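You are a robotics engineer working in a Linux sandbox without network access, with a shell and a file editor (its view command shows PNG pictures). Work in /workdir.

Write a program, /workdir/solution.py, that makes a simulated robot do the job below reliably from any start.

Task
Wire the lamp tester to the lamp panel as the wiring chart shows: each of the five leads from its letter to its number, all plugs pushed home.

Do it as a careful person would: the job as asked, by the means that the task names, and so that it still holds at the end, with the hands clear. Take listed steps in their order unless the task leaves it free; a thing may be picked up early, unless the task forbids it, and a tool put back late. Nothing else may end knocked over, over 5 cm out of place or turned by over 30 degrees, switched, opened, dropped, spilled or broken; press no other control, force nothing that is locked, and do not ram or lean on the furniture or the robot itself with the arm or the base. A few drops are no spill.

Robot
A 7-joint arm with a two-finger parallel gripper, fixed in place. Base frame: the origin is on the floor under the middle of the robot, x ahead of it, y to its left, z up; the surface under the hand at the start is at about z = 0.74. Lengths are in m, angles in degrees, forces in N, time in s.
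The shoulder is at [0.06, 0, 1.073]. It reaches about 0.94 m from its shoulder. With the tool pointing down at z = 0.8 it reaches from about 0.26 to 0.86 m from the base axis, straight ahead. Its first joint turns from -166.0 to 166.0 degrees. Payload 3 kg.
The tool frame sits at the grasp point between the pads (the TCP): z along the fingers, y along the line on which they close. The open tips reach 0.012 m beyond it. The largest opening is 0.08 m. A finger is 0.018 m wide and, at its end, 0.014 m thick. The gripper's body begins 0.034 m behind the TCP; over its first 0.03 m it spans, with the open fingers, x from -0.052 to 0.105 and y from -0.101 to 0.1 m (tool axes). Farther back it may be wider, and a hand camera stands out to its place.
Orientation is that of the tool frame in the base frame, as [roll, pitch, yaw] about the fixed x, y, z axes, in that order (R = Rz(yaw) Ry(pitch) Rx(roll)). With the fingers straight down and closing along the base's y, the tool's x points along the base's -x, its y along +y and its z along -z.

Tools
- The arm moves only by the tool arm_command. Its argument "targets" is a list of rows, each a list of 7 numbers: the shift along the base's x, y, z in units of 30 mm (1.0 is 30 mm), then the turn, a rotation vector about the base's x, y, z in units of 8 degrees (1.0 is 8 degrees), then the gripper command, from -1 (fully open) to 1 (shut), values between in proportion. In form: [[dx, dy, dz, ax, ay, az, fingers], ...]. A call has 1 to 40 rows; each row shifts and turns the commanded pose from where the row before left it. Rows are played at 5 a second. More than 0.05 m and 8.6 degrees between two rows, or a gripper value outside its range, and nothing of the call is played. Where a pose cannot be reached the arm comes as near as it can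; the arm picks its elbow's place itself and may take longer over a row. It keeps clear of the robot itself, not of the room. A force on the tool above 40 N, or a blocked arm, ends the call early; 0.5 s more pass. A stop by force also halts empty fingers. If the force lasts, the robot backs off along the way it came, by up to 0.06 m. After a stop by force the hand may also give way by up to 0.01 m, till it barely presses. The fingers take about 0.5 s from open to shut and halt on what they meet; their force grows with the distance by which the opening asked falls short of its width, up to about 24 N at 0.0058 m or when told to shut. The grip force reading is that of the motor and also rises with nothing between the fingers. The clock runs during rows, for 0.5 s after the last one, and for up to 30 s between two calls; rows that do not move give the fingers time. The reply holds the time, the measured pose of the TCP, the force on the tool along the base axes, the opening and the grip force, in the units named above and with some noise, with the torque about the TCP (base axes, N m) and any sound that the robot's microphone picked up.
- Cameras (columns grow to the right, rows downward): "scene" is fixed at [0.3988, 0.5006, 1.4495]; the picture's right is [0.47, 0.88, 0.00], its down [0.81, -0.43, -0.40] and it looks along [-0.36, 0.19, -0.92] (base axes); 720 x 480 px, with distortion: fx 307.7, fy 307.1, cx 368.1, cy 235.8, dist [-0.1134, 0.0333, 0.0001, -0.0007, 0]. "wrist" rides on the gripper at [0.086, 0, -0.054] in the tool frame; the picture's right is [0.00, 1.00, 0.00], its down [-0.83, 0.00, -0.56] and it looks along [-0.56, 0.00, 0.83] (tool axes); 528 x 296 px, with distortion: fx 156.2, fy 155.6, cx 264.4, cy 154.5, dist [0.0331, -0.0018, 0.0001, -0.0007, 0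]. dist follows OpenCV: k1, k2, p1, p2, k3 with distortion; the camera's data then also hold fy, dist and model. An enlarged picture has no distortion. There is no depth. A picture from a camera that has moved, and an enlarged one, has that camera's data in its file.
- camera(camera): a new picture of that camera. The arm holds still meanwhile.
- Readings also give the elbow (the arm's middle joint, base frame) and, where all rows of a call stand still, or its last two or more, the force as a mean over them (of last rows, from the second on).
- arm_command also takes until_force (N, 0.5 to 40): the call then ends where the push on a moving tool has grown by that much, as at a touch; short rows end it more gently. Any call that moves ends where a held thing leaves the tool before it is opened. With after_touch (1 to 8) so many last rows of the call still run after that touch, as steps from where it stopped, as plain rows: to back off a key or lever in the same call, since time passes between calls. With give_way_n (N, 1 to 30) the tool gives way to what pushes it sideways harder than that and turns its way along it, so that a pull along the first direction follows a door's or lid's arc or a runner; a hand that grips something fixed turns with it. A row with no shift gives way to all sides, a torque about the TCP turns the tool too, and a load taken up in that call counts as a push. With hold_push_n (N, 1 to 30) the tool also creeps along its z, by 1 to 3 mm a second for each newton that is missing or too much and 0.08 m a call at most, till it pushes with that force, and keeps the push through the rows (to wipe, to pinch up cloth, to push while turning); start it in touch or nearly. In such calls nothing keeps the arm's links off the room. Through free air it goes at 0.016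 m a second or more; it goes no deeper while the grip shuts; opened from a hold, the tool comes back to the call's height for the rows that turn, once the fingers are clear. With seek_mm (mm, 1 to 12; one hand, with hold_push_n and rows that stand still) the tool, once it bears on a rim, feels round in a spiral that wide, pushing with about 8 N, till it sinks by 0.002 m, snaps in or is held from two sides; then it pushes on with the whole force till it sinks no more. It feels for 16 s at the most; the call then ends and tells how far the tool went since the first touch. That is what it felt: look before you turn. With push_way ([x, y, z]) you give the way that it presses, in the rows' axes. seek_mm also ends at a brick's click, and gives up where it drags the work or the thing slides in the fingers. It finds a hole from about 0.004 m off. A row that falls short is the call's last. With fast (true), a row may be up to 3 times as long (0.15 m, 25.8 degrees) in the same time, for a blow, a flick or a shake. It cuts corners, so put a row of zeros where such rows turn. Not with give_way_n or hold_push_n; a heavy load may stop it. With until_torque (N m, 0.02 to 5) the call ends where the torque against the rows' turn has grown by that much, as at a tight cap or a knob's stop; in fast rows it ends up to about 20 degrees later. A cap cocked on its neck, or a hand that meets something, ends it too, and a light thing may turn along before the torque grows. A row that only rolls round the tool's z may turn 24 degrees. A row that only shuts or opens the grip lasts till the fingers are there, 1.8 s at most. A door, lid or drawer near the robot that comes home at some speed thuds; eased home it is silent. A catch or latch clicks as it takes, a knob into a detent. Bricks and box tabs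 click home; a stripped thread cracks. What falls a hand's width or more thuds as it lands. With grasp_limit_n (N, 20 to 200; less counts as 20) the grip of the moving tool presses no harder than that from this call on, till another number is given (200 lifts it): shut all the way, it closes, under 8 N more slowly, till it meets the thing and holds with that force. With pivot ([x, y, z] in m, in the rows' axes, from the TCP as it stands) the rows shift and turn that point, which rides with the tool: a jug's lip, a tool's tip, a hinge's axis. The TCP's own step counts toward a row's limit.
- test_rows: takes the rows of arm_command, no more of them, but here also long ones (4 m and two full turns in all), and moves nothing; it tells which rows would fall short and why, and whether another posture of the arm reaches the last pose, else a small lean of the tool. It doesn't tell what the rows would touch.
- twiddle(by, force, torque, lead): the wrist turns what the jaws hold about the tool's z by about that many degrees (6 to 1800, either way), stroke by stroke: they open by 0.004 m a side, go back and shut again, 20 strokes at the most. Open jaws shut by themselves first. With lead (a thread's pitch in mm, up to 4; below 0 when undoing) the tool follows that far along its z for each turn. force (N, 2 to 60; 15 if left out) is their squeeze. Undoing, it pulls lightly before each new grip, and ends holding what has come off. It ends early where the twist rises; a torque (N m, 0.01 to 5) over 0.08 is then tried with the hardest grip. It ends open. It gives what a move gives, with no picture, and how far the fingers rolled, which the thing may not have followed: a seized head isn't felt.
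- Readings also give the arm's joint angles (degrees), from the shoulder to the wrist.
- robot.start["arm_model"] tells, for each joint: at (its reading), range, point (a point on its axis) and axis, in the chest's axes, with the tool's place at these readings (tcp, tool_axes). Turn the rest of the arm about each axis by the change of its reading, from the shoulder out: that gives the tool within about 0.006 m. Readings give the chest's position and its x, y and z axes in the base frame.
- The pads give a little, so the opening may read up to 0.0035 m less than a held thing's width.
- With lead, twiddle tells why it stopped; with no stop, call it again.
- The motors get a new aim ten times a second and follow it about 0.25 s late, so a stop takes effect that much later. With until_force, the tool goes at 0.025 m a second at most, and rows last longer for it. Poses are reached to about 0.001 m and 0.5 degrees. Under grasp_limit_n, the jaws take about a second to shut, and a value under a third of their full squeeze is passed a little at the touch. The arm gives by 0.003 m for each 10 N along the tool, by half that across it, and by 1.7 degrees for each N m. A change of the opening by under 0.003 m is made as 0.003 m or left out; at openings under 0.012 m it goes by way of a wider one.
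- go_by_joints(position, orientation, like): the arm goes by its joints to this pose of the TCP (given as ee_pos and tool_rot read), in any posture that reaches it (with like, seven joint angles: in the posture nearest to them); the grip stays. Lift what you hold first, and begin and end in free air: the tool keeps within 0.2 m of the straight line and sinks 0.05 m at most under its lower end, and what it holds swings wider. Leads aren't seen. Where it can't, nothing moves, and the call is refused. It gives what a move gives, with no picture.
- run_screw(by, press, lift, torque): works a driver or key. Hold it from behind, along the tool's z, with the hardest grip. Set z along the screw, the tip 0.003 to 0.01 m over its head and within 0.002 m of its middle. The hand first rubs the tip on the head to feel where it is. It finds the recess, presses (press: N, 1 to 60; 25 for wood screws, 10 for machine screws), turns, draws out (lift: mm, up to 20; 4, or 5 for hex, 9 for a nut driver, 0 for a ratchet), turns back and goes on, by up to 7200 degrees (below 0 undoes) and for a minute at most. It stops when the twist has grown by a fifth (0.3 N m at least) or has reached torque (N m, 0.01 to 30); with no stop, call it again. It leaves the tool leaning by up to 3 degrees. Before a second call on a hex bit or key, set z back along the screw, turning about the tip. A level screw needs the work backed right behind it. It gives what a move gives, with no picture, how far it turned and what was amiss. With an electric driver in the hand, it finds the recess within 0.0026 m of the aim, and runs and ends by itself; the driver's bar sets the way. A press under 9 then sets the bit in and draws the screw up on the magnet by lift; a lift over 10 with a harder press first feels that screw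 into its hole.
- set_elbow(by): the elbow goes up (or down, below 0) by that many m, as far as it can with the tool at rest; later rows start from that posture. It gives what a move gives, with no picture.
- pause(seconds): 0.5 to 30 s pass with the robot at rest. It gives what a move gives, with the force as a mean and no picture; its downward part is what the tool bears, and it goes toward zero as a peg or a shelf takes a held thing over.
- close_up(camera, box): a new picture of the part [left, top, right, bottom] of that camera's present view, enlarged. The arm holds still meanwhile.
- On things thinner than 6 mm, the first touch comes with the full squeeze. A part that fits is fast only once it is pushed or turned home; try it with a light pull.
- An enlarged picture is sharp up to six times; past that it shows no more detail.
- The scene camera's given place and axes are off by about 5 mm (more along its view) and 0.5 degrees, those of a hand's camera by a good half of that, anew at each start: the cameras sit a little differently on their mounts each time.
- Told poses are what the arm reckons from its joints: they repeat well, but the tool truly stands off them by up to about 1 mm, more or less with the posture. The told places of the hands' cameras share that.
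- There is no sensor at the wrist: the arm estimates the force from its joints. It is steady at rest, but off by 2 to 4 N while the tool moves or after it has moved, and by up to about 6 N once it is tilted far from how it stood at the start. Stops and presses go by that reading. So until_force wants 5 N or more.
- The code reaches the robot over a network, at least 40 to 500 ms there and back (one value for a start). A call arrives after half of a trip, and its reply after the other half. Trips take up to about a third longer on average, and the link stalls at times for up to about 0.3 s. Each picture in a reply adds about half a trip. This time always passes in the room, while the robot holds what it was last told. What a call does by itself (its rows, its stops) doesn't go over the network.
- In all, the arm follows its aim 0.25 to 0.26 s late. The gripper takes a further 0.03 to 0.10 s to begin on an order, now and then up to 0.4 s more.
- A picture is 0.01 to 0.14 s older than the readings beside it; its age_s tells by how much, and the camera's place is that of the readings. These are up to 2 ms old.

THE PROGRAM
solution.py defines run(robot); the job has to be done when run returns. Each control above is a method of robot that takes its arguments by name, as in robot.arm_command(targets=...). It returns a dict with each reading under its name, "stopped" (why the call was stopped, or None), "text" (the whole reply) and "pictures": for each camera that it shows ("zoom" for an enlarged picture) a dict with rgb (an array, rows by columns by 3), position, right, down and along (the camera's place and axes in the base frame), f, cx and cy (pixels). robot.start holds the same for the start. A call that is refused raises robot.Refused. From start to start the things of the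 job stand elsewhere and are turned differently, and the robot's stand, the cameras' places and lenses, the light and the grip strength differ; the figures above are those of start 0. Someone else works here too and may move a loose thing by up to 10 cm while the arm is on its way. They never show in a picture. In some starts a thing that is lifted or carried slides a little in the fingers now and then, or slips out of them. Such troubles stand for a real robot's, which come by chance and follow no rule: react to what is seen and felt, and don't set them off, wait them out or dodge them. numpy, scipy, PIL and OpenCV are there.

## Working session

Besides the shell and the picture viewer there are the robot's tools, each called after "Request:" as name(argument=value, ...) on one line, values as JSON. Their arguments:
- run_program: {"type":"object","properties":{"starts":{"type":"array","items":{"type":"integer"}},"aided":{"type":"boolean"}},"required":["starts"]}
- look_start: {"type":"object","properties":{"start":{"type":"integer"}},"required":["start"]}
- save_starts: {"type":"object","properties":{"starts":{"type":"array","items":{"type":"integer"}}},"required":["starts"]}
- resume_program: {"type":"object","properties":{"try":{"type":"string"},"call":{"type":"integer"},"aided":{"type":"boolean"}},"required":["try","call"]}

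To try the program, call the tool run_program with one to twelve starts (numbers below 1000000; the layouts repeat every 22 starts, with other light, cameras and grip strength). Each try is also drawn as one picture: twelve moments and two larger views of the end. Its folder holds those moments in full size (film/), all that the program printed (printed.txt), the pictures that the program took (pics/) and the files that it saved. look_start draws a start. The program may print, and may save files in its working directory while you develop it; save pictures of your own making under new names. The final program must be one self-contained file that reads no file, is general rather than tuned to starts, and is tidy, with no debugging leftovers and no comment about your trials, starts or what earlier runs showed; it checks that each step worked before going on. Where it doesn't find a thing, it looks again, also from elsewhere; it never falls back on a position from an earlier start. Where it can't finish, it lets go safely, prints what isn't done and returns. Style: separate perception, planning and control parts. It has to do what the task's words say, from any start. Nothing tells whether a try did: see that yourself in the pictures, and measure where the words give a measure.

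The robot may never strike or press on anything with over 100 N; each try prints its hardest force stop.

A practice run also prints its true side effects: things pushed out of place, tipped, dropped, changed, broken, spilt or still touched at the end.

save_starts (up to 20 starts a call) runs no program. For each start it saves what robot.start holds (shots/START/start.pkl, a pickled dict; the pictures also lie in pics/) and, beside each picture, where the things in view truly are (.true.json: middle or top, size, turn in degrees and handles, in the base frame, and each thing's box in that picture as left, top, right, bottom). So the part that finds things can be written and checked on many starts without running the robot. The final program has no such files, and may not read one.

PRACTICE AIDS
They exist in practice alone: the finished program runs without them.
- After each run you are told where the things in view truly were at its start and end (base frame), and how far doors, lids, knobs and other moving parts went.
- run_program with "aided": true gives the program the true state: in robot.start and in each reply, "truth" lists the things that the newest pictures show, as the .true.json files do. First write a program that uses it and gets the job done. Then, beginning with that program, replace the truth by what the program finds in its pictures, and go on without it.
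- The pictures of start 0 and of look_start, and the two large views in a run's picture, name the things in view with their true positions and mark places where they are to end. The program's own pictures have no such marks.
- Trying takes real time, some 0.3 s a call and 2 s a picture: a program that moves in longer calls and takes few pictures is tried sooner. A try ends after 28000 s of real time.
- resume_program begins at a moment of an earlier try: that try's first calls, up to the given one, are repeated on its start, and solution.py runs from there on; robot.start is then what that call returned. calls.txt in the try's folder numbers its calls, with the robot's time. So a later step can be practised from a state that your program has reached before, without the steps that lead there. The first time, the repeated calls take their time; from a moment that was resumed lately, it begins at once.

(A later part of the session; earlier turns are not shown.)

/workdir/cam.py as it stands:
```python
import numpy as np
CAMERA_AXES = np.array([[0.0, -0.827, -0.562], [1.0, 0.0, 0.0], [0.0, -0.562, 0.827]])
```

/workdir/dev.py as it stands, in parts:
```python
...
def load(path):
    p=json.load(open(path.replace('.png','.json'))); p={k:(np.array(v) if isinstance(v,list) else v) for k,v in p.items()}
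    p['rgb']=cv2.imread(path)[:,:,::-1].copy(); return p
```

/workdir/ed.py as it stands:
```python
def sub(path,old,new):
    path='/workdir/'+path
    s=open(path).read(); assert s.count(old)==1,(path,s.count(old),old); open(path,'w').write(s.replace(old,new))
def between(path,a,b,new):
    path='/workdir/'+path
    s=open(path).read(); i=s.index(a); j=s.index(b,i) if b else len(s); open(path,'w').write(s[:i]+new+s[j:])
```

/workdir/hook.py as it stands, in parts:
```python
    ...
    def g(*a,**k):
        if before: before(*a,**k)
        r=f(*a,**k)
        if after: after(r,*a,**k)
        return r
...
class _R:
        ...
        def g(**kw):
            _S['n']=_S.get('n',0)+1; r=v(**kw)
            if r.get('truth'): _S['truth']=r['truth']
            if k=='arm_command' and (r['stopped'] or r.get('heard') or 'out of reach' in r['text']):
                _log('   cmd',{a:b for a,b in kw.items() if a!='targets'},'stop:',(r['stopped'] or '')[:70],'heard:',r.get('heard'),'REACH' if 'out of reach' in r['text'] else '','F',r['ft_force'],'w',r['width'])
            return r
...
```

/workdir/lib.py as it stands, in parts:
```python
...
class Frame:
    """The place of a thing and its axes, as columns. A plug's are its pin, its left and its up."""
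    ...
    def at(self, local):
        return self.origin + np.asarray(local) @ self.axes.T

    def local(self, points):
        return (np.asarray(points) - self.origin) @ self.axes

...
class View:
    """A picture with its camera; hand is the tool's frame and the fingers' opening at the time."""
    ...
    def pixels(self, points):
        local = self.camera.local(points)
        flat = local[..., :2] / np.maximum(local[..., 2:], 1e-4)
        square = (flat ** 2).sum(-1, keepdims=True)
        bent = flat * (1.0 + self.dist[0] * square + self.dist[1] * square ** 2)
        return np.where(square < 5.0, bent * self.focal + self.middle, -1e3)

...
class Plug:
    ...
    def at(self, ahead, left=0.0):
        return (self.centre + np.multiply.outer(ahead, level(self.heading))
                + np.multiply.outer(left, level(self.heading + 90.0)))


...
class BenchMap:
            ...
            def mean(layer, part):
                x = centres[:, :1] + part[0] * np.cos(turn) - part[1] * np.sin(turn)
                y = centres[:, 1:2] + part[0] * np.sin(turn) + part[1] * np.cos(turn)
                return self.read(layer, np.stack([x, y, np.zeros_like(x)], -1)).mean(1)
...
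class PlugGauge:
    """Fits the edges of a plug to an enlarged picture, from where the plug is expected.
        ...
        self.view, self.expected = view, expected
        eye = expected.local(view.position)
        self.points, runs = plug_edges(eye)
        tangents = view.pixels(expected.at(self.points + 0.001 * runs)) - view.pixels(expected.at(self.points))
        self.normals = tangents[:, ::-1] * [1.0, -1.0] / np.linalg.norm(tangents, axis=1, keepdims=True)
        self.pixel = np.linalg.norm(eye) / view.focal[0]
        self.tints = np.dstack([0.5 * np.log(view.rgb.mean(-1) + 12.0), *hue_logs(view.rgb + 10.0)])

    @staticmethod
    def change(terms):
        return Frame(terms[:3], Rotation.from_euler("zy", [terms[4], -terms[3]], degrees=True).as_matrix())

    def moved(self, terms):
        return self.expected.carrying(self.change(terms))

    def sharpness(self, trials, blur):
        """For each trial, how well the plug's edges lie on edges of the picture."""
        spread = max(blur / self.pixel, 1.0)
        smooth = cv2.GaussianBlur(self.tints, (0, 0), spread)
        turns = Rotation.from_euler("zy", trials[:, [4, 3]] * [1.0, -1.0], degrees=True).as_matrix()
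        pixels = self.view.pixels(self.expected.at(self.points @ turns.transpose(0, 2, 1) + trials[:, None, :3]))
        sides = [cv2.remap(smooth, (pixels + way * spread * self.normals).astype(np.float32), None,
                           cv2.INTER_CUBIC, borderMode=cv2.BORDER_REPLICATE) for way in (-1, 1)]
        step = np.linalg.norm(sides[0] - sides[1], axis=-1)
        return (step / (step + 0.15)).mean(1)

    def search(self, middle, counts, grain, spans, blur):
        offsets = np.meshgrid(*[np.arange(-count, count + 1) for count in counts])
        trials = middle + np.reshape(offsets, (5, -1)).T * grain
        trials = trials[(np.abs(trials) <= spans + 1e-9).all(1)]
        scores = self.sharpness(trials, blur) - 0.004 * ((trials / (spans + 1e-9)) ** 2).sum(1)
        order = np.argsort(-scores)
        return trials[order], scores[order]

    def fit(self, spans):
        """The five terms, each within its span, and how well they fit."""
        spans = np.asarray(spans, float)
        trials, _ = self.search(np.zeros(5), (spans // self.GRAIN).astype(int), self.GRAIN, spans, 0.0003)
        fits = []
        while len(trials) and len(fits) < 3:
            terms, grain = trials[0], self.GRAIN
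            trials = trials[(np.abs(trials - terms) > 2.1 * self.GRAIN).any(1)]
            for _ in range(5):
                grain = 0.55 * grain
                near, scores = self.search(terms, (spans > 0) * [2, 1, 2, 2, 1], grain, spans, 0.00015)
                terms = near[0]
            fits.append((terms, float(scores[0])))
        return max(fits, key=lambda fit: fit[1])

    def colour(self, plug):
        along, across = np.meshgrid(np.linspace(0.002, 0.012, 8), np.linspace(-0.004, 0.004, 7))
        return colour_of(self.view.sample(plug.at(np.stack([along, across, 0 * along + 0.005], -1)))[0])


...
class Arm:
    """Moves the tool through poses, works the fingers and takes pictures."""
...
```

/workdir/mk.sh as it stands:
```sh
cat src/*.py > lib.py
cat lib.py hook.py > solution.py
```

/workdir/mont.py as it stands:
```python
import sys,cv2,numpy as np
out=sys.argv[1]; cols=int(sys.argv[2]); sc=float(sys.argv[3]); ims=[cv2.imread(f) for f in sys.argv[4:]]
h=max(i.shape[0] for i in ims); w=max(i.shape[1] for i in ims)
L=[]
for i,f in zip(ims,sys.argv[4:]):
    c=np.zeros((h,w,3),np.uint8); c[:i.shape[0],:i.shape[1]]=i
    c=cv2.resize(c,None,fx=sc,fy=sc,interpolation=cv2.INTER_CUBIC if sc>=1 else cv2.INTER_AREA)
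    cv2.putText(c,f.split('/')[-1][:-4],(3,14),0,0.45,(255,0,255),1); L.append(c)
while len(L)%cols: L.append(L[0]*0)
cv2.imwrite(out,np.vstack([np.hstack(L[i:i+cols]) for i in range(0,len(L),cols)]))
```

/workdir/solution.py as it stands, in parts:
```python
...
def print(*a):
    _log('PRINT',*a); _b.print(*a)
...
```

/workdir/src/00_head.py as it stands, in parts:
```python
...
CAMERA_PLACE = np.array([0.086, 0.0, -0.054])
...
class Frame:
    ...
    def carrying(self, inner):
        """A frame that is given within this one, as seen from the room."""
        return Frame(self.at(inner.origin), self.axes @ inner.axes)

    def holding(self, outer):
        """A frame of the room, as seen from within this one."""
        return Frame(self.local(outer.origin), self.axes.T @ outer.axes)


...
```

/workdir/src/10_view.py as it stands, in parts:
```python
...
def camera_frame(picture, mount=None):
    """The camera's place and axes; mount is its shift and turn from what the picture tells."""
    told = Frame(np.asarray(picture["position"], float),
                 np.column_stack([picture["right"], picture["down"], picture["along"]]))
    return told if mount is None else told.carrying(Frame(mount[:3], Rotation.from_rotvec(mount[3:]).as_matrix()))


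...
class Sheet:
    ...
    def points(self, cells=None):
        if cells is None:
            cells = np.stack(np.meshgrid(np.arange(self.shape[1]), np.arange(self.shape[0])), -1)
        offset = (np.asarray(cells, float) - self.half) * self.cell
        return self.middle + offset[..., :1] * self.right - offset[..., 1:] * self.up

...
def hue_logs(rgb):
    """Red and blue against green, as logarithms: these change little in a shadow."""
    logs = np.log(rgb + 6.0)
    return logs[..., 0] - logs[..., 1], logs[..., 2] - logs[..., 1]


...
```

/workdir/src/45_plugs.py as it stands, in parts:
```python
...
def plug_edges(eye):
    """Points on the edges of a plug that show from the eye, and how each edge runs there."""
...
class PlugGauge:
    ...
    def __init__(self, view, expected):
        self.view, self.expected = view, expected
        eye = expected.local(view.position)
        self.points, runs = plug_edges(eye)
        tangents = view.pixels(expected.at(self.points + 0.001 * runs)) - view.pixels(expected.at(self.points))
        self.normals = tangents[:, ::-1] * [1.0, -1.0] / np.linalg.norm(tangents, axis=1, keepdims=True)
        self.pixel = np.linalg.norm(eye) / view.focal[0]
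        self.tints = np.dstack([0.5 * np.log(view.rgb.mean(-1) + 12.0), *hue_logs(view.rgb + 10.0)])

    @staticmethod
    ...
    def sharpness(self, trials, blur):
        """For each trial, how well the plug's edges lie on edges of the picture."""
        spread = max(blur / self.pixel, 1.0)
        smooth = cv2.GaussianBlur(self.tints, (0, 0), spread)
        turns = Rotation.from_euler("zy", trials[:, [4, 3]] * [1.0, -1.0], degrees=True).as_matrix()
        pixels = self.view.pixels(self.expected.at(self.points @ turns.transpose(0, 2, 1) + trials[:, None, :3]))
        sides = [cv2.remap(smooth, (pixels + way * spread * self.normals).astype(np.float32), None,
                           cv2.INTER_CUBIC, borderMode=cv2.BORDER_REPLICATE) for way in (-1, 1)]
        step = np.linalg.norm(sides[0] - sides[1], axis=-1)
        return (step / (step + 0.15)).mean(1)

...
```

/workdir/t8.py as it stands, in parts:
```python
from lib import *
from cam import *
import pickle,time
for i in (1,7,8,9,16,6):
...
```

View /workdir/v/a.png

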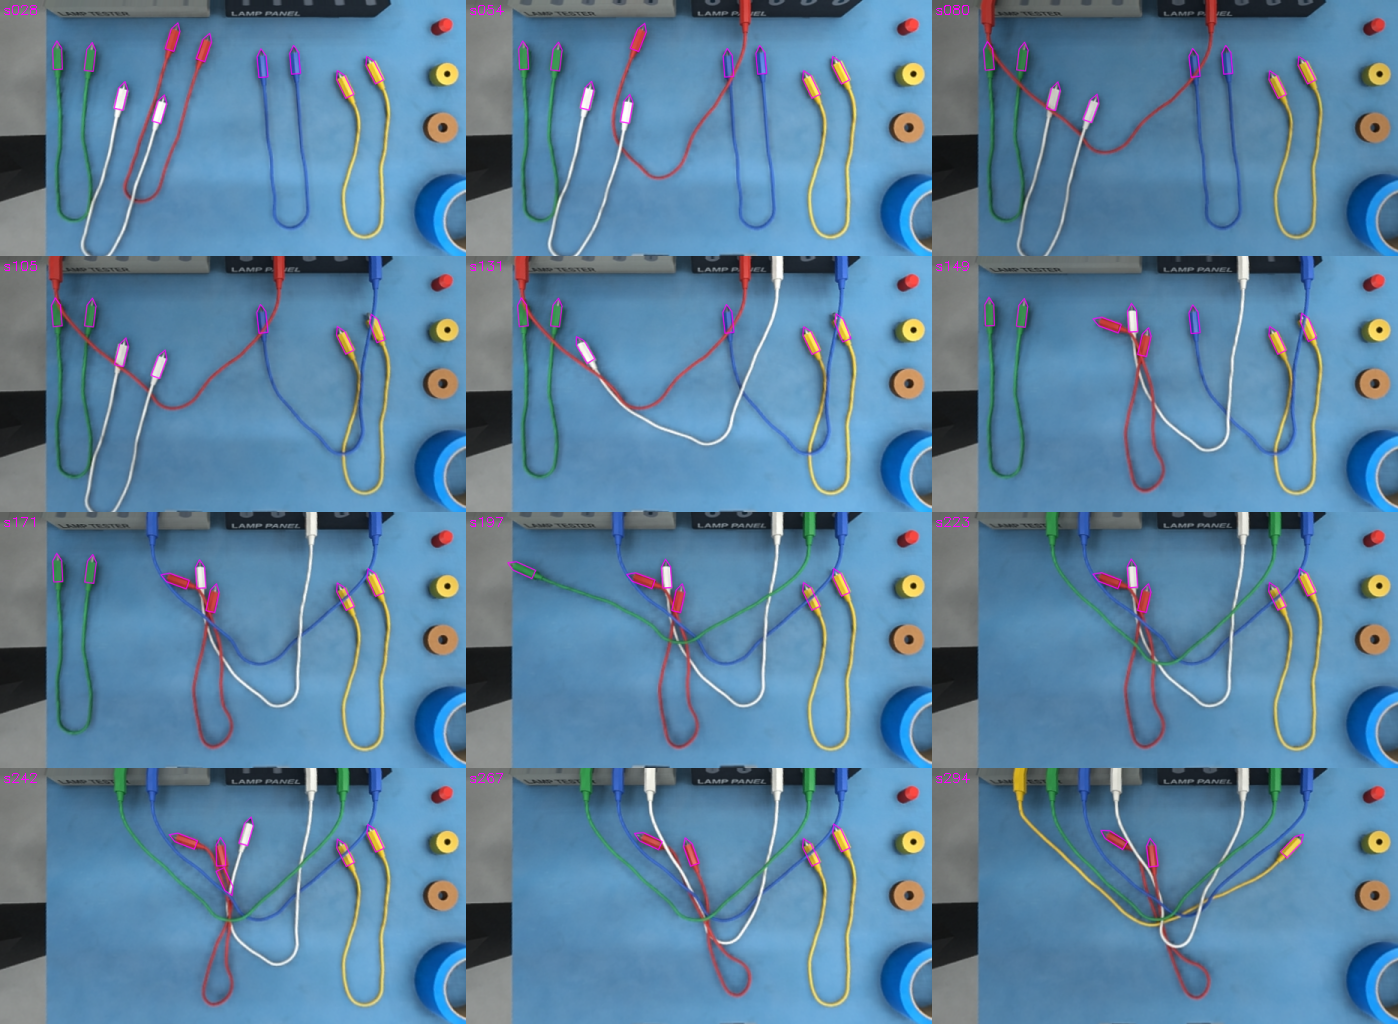

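```bash
cd /workdir && ls runs/011_start0/film; sed -n 135,150p runs/011_start0/calls.txt; cat > dbg_tail.py <<'EOF'

def run(robot):
    arm=Arm(robot); print(robot.start['text'][:300])
    def shots():
        robot.close_up(camera='scene',box=[210,250,480,430]); robot.camera(camera='wrist')
    shots()
    robot.arm_command(targets=[[0,0,0,0,0,0,0.2]]); shots()
    robot.arm_command(targets=[[0,0,.7,0,0,0,0.2]]*2); shots()
    robot.arm_command(targets=[[0,0,.7,0,0,0,0.2]]*2); shots()
EOF
cp solution.py sol_keep.py; cat lib.py dbg_tail.py > solution.py
```

```text
00_0s.png
01_23s.png
02_49s.png
03_74s.png
04_100s.png
05_128s.png
06_153s.png
07_199s.png
08_248s.png
09_311s.png
10_385s.png
11_473s.png
135 189.9 s test_rows
136 190.1 s test_rows
137 191.1 s arm_command
138 198.8 s arm_command
139 199.8 s arm_command
140 200.8 s arm_command
141 202.6 s arm_command
142 203.7 s arm_command
143 207.7 s arm_command
144 208.9 s arm_command
145 209.9 s arm_command
146 211.0 s arm_command
147 218.2 s arm_command
148 219.0 s arm_command
149 219.1 s close_up
150 222.6 s arm_command
```

View /workdir/runs/011_start0/c134.png

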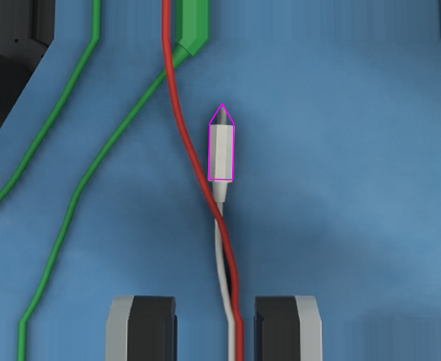

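Request:
resume_program(try="011_start0", call=145)

```text
start 0: the program crashed; ended at 210 s after 0 calls; force stops 0; side effects: wt red lead is still touched; picture: runs/012_start0/film.png
truly, at the start (base frame, m): green lead middle [0.232, 0.332, 0.743]; green plug middle [0.131, 0.408, 0.746], turned -135.0 degrees; green plug middle [0.163, 0.438, 0.746], turned -144.0 degrees; white lead middle [0.312, 0.333, 0.743]; white plug middle [0.229, 0.43, 0.746], turned -149.0 degrees; white plug middle [0.277, 0.455, 0.746], turned -151.0 degrees; red lead middle [0.298, 0.432, 0.743]; red plug middle [0.222, 0.534, 0.746], turned -153.0 degrees; red plug middle [0.261, 0.554, 0.746], turned -154.0 degrees; blue lead middle [0.442, 0.532, 0.743]; blue plug middle [0.332, 0.594, 0.746], turned -130.0 degrees; blue plug middle [0.36, 0.628, 0.746], turned -130.0 degrees; yellow lead middle [0.53, 0.599, 0.743]; yellow plug middle [0.429, 0.655, 0.746], turned -109.0 degrees; yellow plug middle [0.443, 0.696, 0.746], turned -109.0 degrees; wiring chart middle [0.065, 0.788, 0.873], turned 50.0 degrees
truly, at the end (base frame, m): green lead middle [0.232, 0.332, 0.743]; green plug middle [0.131, 0.408, 0.746], turned -135.0 degrees; green plug middle [0.163, 0.438, 0.746], turned -144.0 degrees; white lead middle [0.397, 0.534, 0.751]; white plug middle [0.275, 0.538, 0.746], turned -133.0 degrees; white plug middle [0.33, 0.671, 0.78], turned -135.0 degrees; red lead middle [0.282, 0.519, 0.76]; red plug middle [0.304, 0.644, 0.78], turned -135.0 degrees; blue lead middle [0.457, 0.593, 0.752]; blue plug middle [0.332, 0.594, 0.746], turned -129.0 degrees; blue plug middle [0.384, 0.725, 0.78], turned -134.0 degrees; yellow lead middle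 [0.53, 0.599, 0.743]; yellow plug middle [0.429, 0.655, 0.746], turned -109.0 degrees; yellow plug middle [0.443, 0.696, 0.746], turned -109.0 degrees; large thumb nut middle [0.509, 0.757, 0.747], turned -135.0 degrees; red end cap middle [0.463, 0.803, 0.747], turned -135.0 degrees
Traceback (most recent call last):
  File "solution.py", line 1402, in run
    arm=Arm(robot); print(robot.start['text'][:300])
  File "solution.py", line 977, in __init__
    self.lens = robot.start["pictures"]["wrist"]
                ~~~~~~~~~~~~~~~~~~~~~~~^^^^^^^^^
KeyError: 'wrist'
```

```bash
cd /workdir && cat > solution.py <<'EOF'
def run(robot):
    def shots():
        robot.close_up(camera='scene',box=[210,250,480,430]); robot.close_up(camera='wrist',box=[132,110,396,258])
    shots()
    robot.arm_command(targets=[[0,0,0,0,0,0,0.3]]); shots()
    robot.arm_command(targets=[[0,0,.7,0,0,0,0.3]]*2); shots()
    robot.arm_command(targets=[[0,0,.7,0,0,0,0.3]]*2); shots()
EOF
```

```text
(no output)
```

Request:
resume_program(try="011_start0", call=145)

```text
start 0: the program ran to its end; ended at 214 s after 11 calls; force stops 0; side effects: wt red lead is still touched; picture: runs/013_start0/film.png
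truly, at the start (base frame, m): green lead middle [0.232, 0.332, 0.743]; green plug middle [0.131, 0.408, 0.746], turned -135.0 degrees; green plug middle [0.163, 0.438, 0.746], turned -144.0 degrees; white lead middle [0.312, 0.333, 0.743]; white plug middle [0.229, 0.43, 0.746], turned -149.0 degrees; white plug middle [0.277, 0.455, 0.746], turned -151.0 degrees; red lead middle [0.298, 0.432, 0.743]; red plug middle [0.222, 0.534, 0.746], turned -153.0 degrees; red plug middle [0.261, 0.554, 0.746], turned -154.0 degrees; blue lead middle [0.442, 0.532, 0.743]; blue plug middle [0.332, 0.594, 0.746], turned -130.0 degrees; blue plug middle [0.36, 0.628, 0.746], turned -130.0 degrees; yellow lead middle [0.53, 0.599, 0.743]; yellow plug middle [0.429, 0.655, 0.746], turned -109.0 degrees; yellow plug middle [0.443, 0.696, 0.746], turned -109.0 degrees; wiring chart middle [0.065, 0.788, 0.873], turned 50.0 degrees
truly, at the end (base frame, m): green lead middle [0.232, 0.332, 0.743]; green plug middle [0.131, 0.408, 0.746], turned -135.0 degrees; green plug middle [0.163, 0.438, 0.746], turned -144.0 degrees; white lead middle [0.397, 0.534, 0.751]; white plug middle [0.275, 0.538, 0.746], turned -133.0 degrees; white plug middle [0.33, 0.671, 0.78], turned -135.0 degrees; red lead middle [0.281, 0.521, 0.81]; red plug middle [0.119, 0.459, 0.78], turned -128.0 degrees; red plug middle [0.304, 0.644, 0.78], turned -135.0 degrees; blue lead middle [0.457, 0.593, 0.752]; blue plug middle [0.332, 0.594, 0.746], turned -129.0 degrees; blue plug middle [0.384, 0.725, 0.78], turned -134.0 degrees; yellow lead middle [0.53, 0.599, 0.743]; yellow plug middle [0.429, 0.655, 0.746], turned -109.0 degrees; yellow plug middle [0.443, 0.696, 0.746], turned -109.0 degrees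; wiring chart middle [0.065, 0.788, 0.873], turned 50.0 degrees
```

```bash
cd /workdir; python3 mont.py v/a.png 2 0.8 $(ls runs/013_start0/pics/*zoom.png | tail -8)
```

```text
(no output)
```

View /workdir/v/a.png

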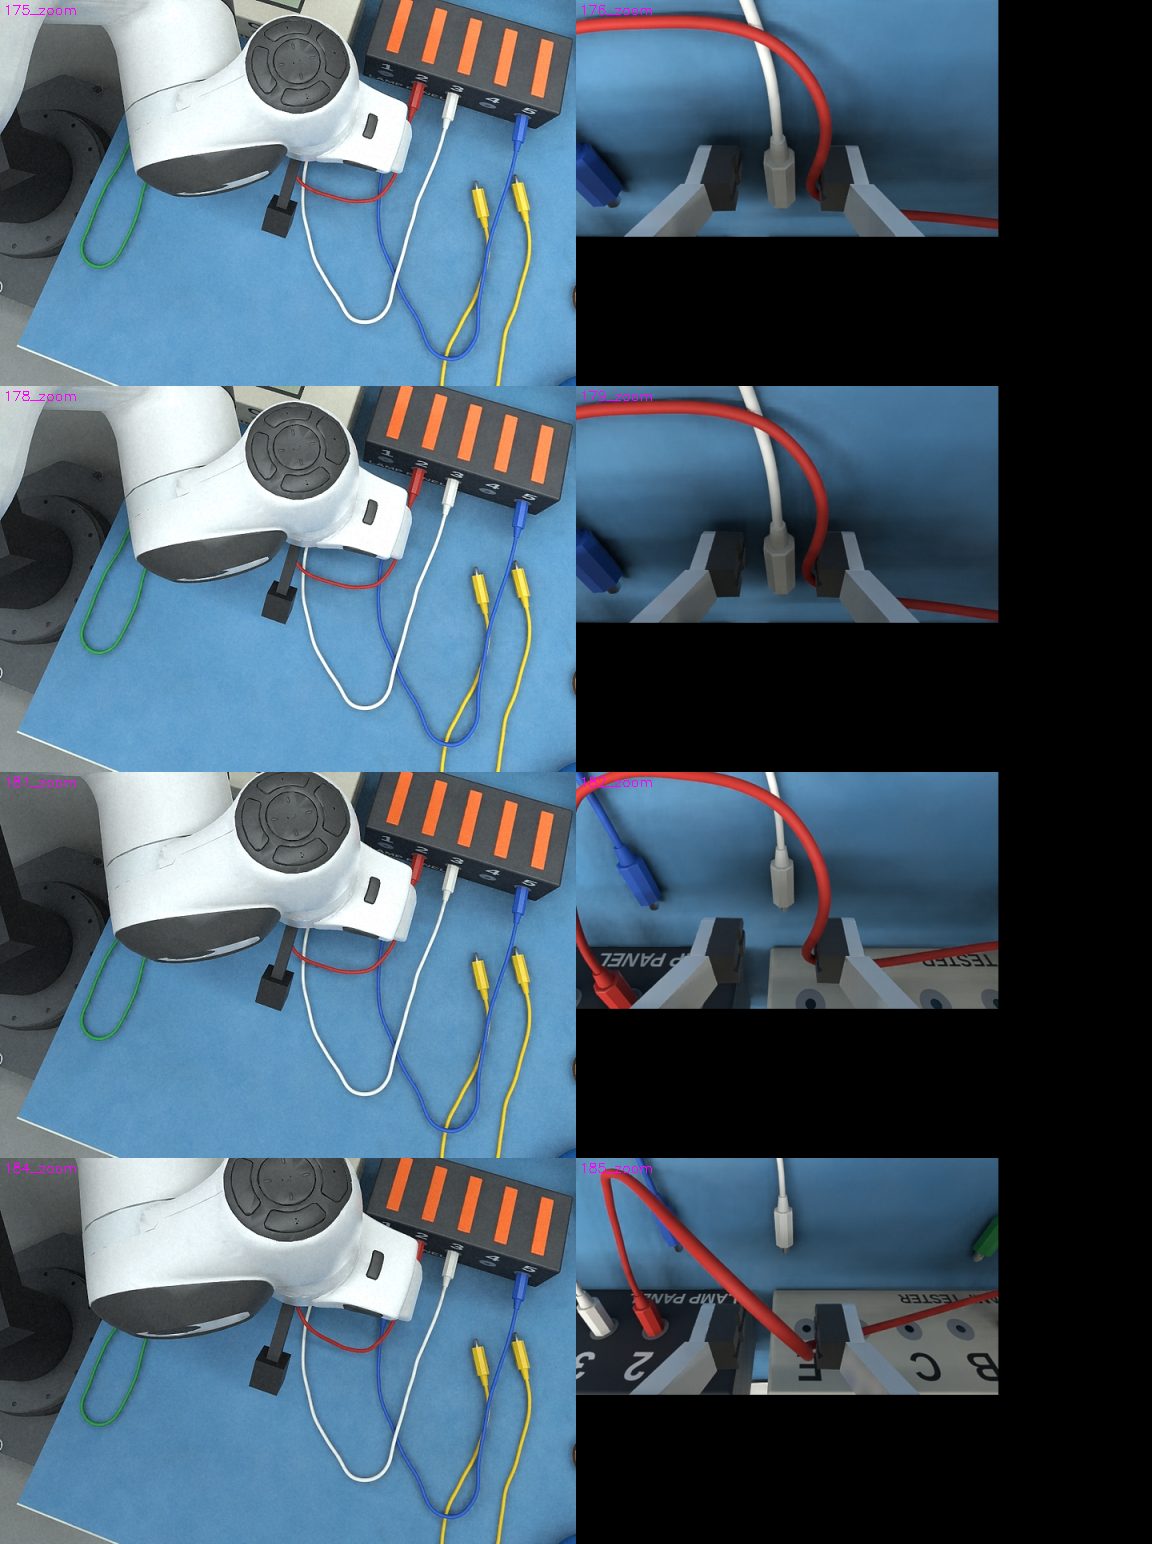

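```bash
cd /workdir && cat > t10.py <<'EOF'
from lib import *
import pickle,sys,glob
np.set_printoptions(suppress=True,precision=1,linewidth=200)
ims=[]
for f in sys.argv[1:]:
  D=pickle.load(open(f+'/D.pkl','rb'))
  for n,p,o,ax,spans,r,t in D['gauge']:
    if spans[2]==0: continue
    v=View(p,D['mount']); g=PlugGauge(v,Frame(o,ax)); terms,sc=g.fit(spans)
    pl=g.moved(terms); print(n,terms*[1e3,1e3,1e3,1,1],round(sc,2),g.colour(pl),t and (Frame(o,ax).local(t['centre'])*1000,t['tilt']-90))
    im=cv2.resize(p['rgb'],None,fx=2.5,fy=2.5,interpolation=cv2.INTER_CUBIC)
    for u in v.pixels(g.moved(terms*[1,1,0,0,1]+[-0.4*terms[2]*0,0,0,0,0]).at(g.points)): cv2.circle(im,tuple(np.round(((u+.5)*2.5-.5)*16).astype(int)),16,(255,0,255),-1,cv2.LINE_AA,4)
    ims.append(im[:,500:820])
cv2.imwrite('v/a.png',np.hstack([ims[k] for k in (0,2,3,5)])[:,:,::-1])
EOF
python3 t10.py runs/011_start0
```

```text
41 [-0.2  0.  -3.2 -1.8  0.9] 0.64 red (array([0.2, 0.1, 0.1]), -2)
67 [-0.3 -0.1 -3.3 -1.7 -0.1] 0.65 red (array([-0.3, -0.1, -0.3]), 0)
92 [ 0.5 -0.1 -2.4  0.   0.5] 0.53 blue (array([ 0.8,  0.1, -0.7]), 0)
118 [ 0.  -0.1 -2.   0.   0.7] 0.48 white (array([ 1.1,  0.2, -0.2]), 0)
161 [-0.1 -0.1 -2.2  0.1  0.2] 0.55 blue (array([ 0.3, -0.2, -0.5]), 0)
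184 [ 0.  -0.2 -2.3  0.2 -0.7] 0.6 green (array([ 0.5, -0.1,  0. ]), 0)
210 [ 2.2  0.2 -3.   1.9  1.1] 0.59 green (array([2.8, 0. , 0.3]), 2)
255 [-0.  -0.1 -1.8 -2.7  0. ] 0.48 white (array([0.4, 0.5, 0.6]), -3)
281 [ 0.3 -0.3 -3.3 -0.3 -0.5] 0.67 yellow (array([ 1.7,  0.2, -0.4]), -1)
308 [-0.1  0.1 -1.8  1.5  1.1] 0.65 yellow (array([ 0.6,  0.2, -0.5]), 1)
```

View /workdir/v/a.png

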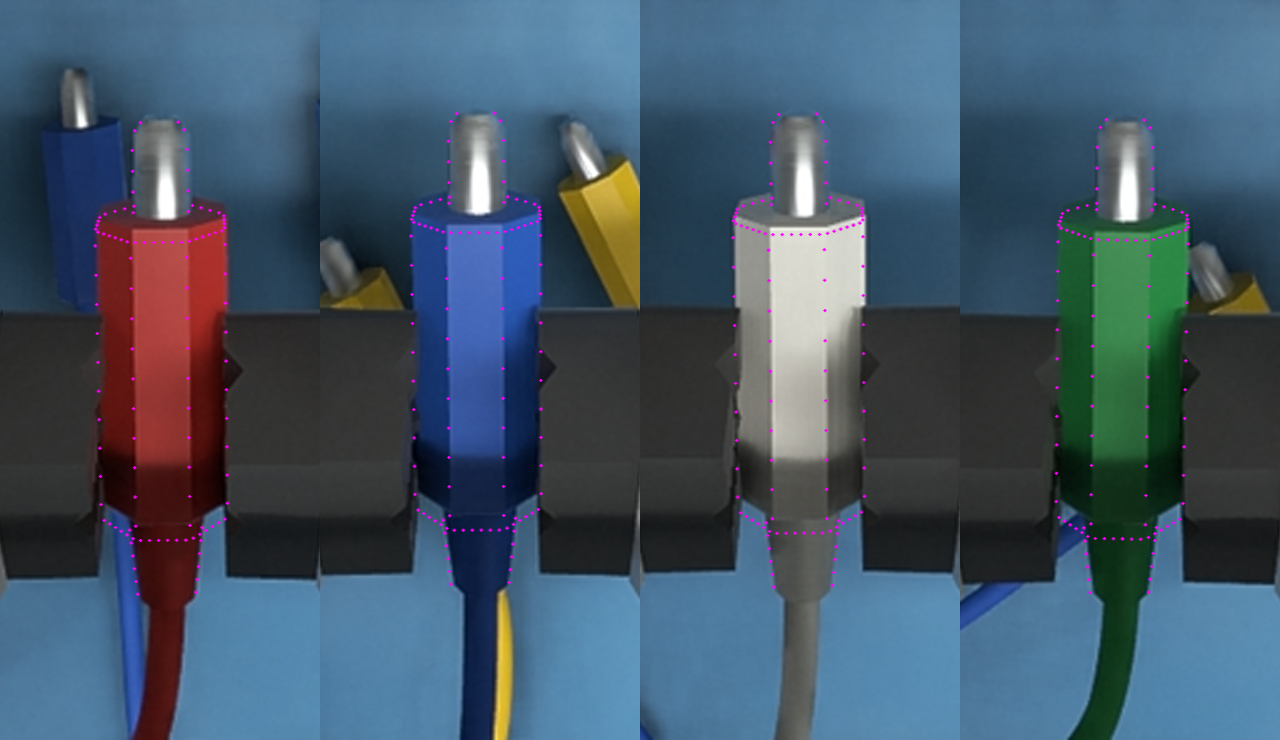

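```bash
cd /workdir && python3 - <<'EOF'
from ed import *
sub('src/45_plugs.py','''        self.points, runs = plug_edges(eye)
''','''        points, runs = plug_edges(eye)
        in_tool = view.hand[0].local(expected.at(points))
        between_pads = (np.abs(points[:, 1]) > 0.005) & (np.abs(in_tool) < [0.011, 0.007, 0.02]).all(1)
        self.points, runs = points[~between_pads], runs[~between_pads]
''')
sub('src/45_plugs.py','''        self.tints = np.dstack([0.5 * np.log(view.rgb.mean(-1) + 12.0), *hue_logs(view.rgb + 10.0)])
''','''        self.tints = view.rgb @ np.float32([[0.17, 1.0, 0.0], [0.17, -1.0, -1.0], [0.17, 0.0, 1.0]])
        self.light = cv2.GaussianBlur(view.rgb.mean(-1), (0, 0), 0.001 / self.pixel) + 15.0
''')
sub('src/45_plugs.py','''        step = np.linalg.norm(sides[0] - sides[1], axis=-1)
''','''        light = cv2.remap(self.light, pixels.astype(np.float32), None, cv2.INTER_LINEAR,
                          borderMode=cv2.BORDER_REPLICATE)
        step = np.linalg.norm(sides[0] - sides[1], axis=-1) / light
''')
sub('t10.py',"v=View(p,D['mount']);","v=View(p,D['mount'],(camera_frame(p).carrying(Frame(CAMERA_PLACE,CAMERA_AXES).holding(Frame(np.zeros(3),np.eye(3)))),.0112));")
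sub('t10.py',"import pickle","from cam import *\nimport pickle")
sub('t10.py',"g.moved(terms*[1,1,0,0,1]+[-0.4*terms[2]*0,0,0,0,0])","pl")
EOF
sh mk.sh; python3 t10.py runs/011_start0
```

```text
41 [ 0.2 -0.1 -1.6 -1.8  0.9] 0.61 red (array([0.2, 0.1, 0.1]), -2)
67 [-1.1 -0.1 -4.7 -7.6  0. ] 0.63 red (array([-0.3, -0.1, -0.3]), 0)
92 [ 0.5 -0.1 -2.3  0.   0.5] 0.49 blue (array([ 0.8,  0.1, -0.7]), 0)
118 [ 0.1 -0.1 -1.9  0.   0.6] 0.46 white (array([ 1.1,  0.2, -0.2]), 0)
161 [-0.  -0.1 -2.1  0.   0.2] 0.51 blue (array([ 0.3, -0.2, -0.5]), 0)
184 [ 0.  -0.2 -2.3  0.2 -0.7] 0.57 green (array([ 0.5, -0.1,  0. ]), 0)
210 [ 2.6  0.1 -1.6  1.7  1.1] 0.57 green (array([2.8, 0. , 0.3]), 2)
255 [ 0.1 -0.1 -1.4 -2.5  0. ] 0.47 white (array([0.4, 0.5, 0.6]), -3)
281 [ 0.7 -0.3 -1.9 -1.  -0.5] 0.61 yellow (array([ 1.7,  0.2, -0.4]), -1)
308 [-0.2  0.1 -1.8  0.8  1.2] 0.6 yellow (array([ 0.6,  0.2, -0.5]), 1)
```

```bash
cd /workdir && python3 - <<'EOF'
from ed import *
between('src/45_plugs.py','    @staticmethod\n    def change','    def colour(self, plug)','''    @staticmethod
    def change(terms):
        return Frame(terms[:3], Rotation.from_euler("zy", [terms[4], -terms[3]], degrees=True).as_matrix())

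    def moved(self, terms):
        return self.expected.carrying(self.change(terms))

    def pixels(self, trials):
        turns = Rotation.from_euler("zy", trials[:, [4, 3]] * [1.0, -1.0], degrees=True).as_matrix()
        return self.view.pixels(self.expected.at(self.points @ turns.transpose(0, 2, 1) + trials[:, None, :3]))

    def steps(self, pixels, blur):
        """How much the picture changes across the edges, at rows of pixels."""
        def read(layer, places):
            return cv2.remap(layer, places.astype(np.float32), None, cv2.INTER_CUBIC,
                             borderMode=cv2.BORDER_REPLICATE)
        spread = max(blur / self.pixel, 1.0)
        smooth = cv2.GaussianBlur(self.tints, (0, 0), spread)
        change = read(smooth, pixels + spread * self.normals) - read(smooth, pixels - spread * self.normals)
        return np.linalg.norm(change, axis=-1)

    def strength(self, pixels, blur):
        """From 0 to 1 for each pixel, how clear the edge is there, in light or in shadow."""
        light = cv2.remap(self.light, pixels.astype(np.float32), None, cv2.INTER_LINEAR,
                          borderMode=cv2.BORDER_REPLICATE)
        steps = self.steps(pixels, blur)
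        return steps / (steps + 0.15 * light)

    def refine(self, terms, spans):
        """Moves the plug's edges onto the nearest edges of the picture."""
        for reach in (0.0007, 0.0005, 0.0004):
            pixels = self.pixels(terms[None])[0]
            offsets = np.linspace(-1.0, 1.0, 21) * max(reach / self.pixel, 2.5)
            steps = self.steps(pixels + offsets[:, None, None] * self.normals, 0.0001)
            peaks = np.maximum(steps - 0.7 * steps.max(0), 0.0) + 1e-9
            edges = pixels + (offsets @ peaks / peaks.sum(0))[:, None] * self.normals
            inside = (steps.argmax(0) > 0) & (steps.argmax(0) < len(offsets) - 1)
            weights = self.strength(edges[None], 0.0001)[0] * inside

            def misses(trial):
                across = ((self.pixels(trial[None])[0] - edges) * self.normals).sum(1)
                return np.concatenate([weights * across / 0.3, trial / spans])
            terms = least_squares(misses, terms, x_scale=spans, loss="soft_l1").x
        return terms, float(self.strength(self.pixels(terms[None]), 0.00015).mean())

    def fit(self, spans):
        """The five terms, each sought within its span, and how well they fit."""
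        spans = np.maximum(spans, 0.02 * self.GRAIN)
        counts = (spans // self.GRAIN).astype(int)
        trials = np.reshape(np.meshgrid(*[np.arange(-count, count + 1) for count in counts]), (5, -1)).T * self.GRAIN
        trials = trials[np.argsort(-self.strength(self.pixels(trials), 0.0003).mean(1))]
        fits = []
        while len(trials) and len(fits) < 4:
            fits.append(self.refine(trials[0], spans))
            trials = trials[(np.abs(trials - trials[0]) > 1.1 * self.GRAIN).any(1)]
        return max(fits, key=lambda fit: fit[1] - 0.01 * ((fit[0] / spans) ** 2).sum())

''')
EOF
sh mk.sh; time python3 t10.py runs/011_start0; cat > t11.py <<'EOF'
from lib import *
from cam import *
import pickle,sys
np.set_printoptions(suppress=True,precision=1,linewidth=200)
D=pickle.load(open(sys.argv[1]+'/D.pkl','rb'))
for n,p,o,ax,spans,r,t in D['gauge']:
    if spans[2]>0: continue
    v=View(p,D['mount'],(camera_frame(p).carrying(Frame(CAMERA_PLACE,CAMERA_AXES).holding(Frame(np.zeros(3),np.eye(3)))),.02)); g=PlugGauge(v,Frame(o,ax)); terms,sc=g.fit((.007,.002,.006,3,2))
    print(n,terms*[1e3,1e3,1e3,1,1],round(sc,2),g.colour(g.moved(terms)),g.fit(spans)[0]*1000)
EOF
python3 t11.py runs/011_start0
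```

```text
41 [ 0.5 -0.1 -1.4 -1.3  0.8] 0.61 red (array([0.2, 0.1, 0.1]), -2)
67 [ 0.  -0.1 -2.4 -1.  -0.2] 0.63 red (array([-0.3, -0.1, -0.3]), 0)
92 [ 0.8 -0.1 -1.8  0.5  0.5] 0.49 blue (array([ 0.8,  0.1, -0.7]), 0)
118 [ 0.4 -0.1 -1.3  0.5  0.4] 0.46 white (array([ 1.1,  0.2, -0.2]), 0)
161 [ 0.1 -0.1 -2.   0.3  0.2] 0.51 blue (array([ 0.3, -0.2, -0.5]), 0)
184 [ 0.3 -0.2 -1.8  0.4 -0.6] 0.57 green (array([ 0.5, -0.1,  0. ]), 0)
210 [ 2.8  0.1 -1.3  2.1  1.2] 0.57 green (array([2.8, 0. , 0.3]), 2)
255 [ 0.3 -0.1 -1.  -2.2 -0.1] 0.47 white (array([0.4, 0.5, 0.6]), -3)
281 [ 1.  -0.3 -1.5 -0.1 -0.7] 0.6 yellow (array([ 1.7,  0.2, -0.4]), -1)
308 [ 0.1  0.1 -1.3  1.4  1. ] 0.6 yellow (array([ 0.6,  0.2, -0.5]), 1)
51 [ 4.1 -0.4  0.3  0.1  0.5] 0.63 red [  6.9  -0.4   0.    6.2 183.3]
77 [ 4.  -0.  -0.2 -0.3  0.2] 0.62 red [ 4.  -0.  -0.  -8.  56.2]
102 [ 3.9 -0.3 -0.3 -2.4  0.7] 0.53 blue [  6.8  -0.3   0.    2.1 269.2]
128 [ 4.  -0.1  0.6  0.4  0.4] 0.46 white [  4.1  -0.1   0.    3.4 142.2]
168 [ 3.8 -0.3 -0.1 -1.3  0.3] 0.51 blue [  3.7  -0.3   0.   11.  124.6]
194 [ 3.8 -0.3 -0.9  0.3  0.6] 0.6 green [  3.7  -0.3  -0.   -9.5 364.9]
220 [ 3.8 -0.5 -0.7 -0.3  0.7] 0.59 green [  7.   -0.5   0.    2.9 167.4]
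264 [ 3.7 -0.6  0.5 -1.5  0.4] 0.43 white [  3.8  -0.6   0.    9.8 119.9]
291 [ 4.2 -0.3 -0.4  0.7  0.2] 0.61 yellow [  4.1  -0.3  -0.  -17.7 105.8]
317 [ 4.3 -0.1 -0.6  0.9  0.8] 0.63 yellow [  7.1  -0.1   0.    6.7 459. ]
real	0m4.937s
user	0m4.525s
sys	0m0.642s
```

```bash
cd /workdir && python3 - <<'EOF'
from ed import *
sub('src/45_plugs.py','''            trials = trials[(np.abs(trials - trials[0]) > 1.1 * self.GRAIN).any(1)]''','''            trials = trials[(np.abs(trials - trials[0]) > self.GRAIN * [1.1, 9.0, 1.1, 1.1, 9.0]).any(1)]''')
EOF
sh mk.sh; cat > t11.py <<'EOF'
from lib import *
from cam import *
import pickle,sys
np.set_printoptions(suppress=True,precision=2,linewidth=200)
D=pickle.load(open(sys.argv[1]+'/D.pkl','rb')); ims=[]
for n,p,o,ax,spans,r,t in D['gauge']:
    if spans[2]>0: continue
    v=View(p,D['mount'],(camera_frame(p).carrying(Frame(CAMERA_PLACE,CAMERA_AXES).holding(Frame(np.zeros(3),np.eye(3)))),.02)); g=PlugGauge(v,Frame(o,ax)); terms,sc=g.fit(spans)
    sp=np.maximum(spans,.02*g.GRAIN)
    print(n,terms*[1e3,1e3,1e3,1,1],round(sc,2),[round(g.refine(np.array([a,terms[1],0,0,0]),sp)[1],2) for a in np.arange(-6,8)/1000])
    im=cv2.resize(p['rgb'],None,fx=2,fy=2,interpolation=cv2.INTER_CUBIC)
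    for u in g.pixels(terms[None])[0]: cv2.circle(im,tuple(np.round(((u+.5)*2-.5)*16).astype(int)),14,(255,0,255),-1,cv2.LINE_AA,4)
    ims.append(im[:450,400:660])
cv2.imwrite('v/a.png',np.hstack([ims[k] for k in (0,2,3,7,9)])[:,:,::-1])
EOF
python3 t11.py runs/011_start0
```

```text
51 [ 6.85 -0.35  0.02  0.01  0.18] 0.46 [0.32, 0.31, 0.32, 0.32, 0.34, 0.35, 0.37, 0.39, 0.41, 0.41, 0.62, 0.62, 0.62, 0.45]
77 [ 4.01 -0.02 -0.01 -0.01  0.06] 0.62 [0.33, 0.32, 0.32, 0.32, 0.33, 0.35, 0.35, 0.38, 0.4, 0.62, 0.62, 0.62, 0.62, 0.42]
102 [ 6.79 -0.31  0.01  0.    0.27] 0.37 [0.25, 0.25, 0.25, 0.25, 0.26, 0.27, 0.29, 0.31, 0.33, 0.52, 0.52, 0.52, 0.37, 0.36]
128 [ 4.11 -0.11  0.01  0.    0.14] 0.46 [0.2, 0.2, 0.2, 0.2, 0.22, 0.23, 0.25, 0.26, 0.27, 0.27, 0.46, 0.46, 0.46, 0.3]
168 [ 3.71 -0.27  0.    0.01  0.12] 0.5 [0.26, 0.26, 0.25, 0.26, 0.27, 0.28, 0.28, 0.3, 0.42, 0.51, 0.51, 0.5, 0.36, 0.35]
194 [ 3.74 -0.3  -0.02 -0.01  0.36] 0.6 [0.31, 0.3, 0.3, 0.3, 0.31, 0.32, 0.34, 0.36, 0.37, 0.6, 0.6, 0.58, 0.39, 0.39]
220 [ 6.97 -0.47  0.01  0.    0.17] 0.41 [0.31, 0.31, 0.31, 0.31, 0.32, 0.33, 0.33, 0.34, 0.44, 0.58, 0.58, 0.58, 0.4, 0.41]
264 [ 3.85 -0.58  0.01  0.01  0.12] 0.42 [0.2, 0.19, 0.19, 0.19, 0.21, 0.22, 0.23, 0.24, 0.25, 0.43, 0.43, 0.42, 0.3, 0.3]
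291 [ 4.15 -0.33 -0.02 -0.02  0.11] 0.61 [0.32, 0.32, 0.31, 0.31, 0.31, 0.34, 0.34, 0.38, 0.39, 0.61, 0.61, 0.61, 0.59, 0.42]
317 [ 7.09 -0.14  0.01  0.01  0.46] 0.46 [0.32, 0.32, 0.31, 0.31, 0.31, 0.34, 0.36, 0.36, 0.39, 0.63, 0.63, 0.63, 0.59, 0.46]
```

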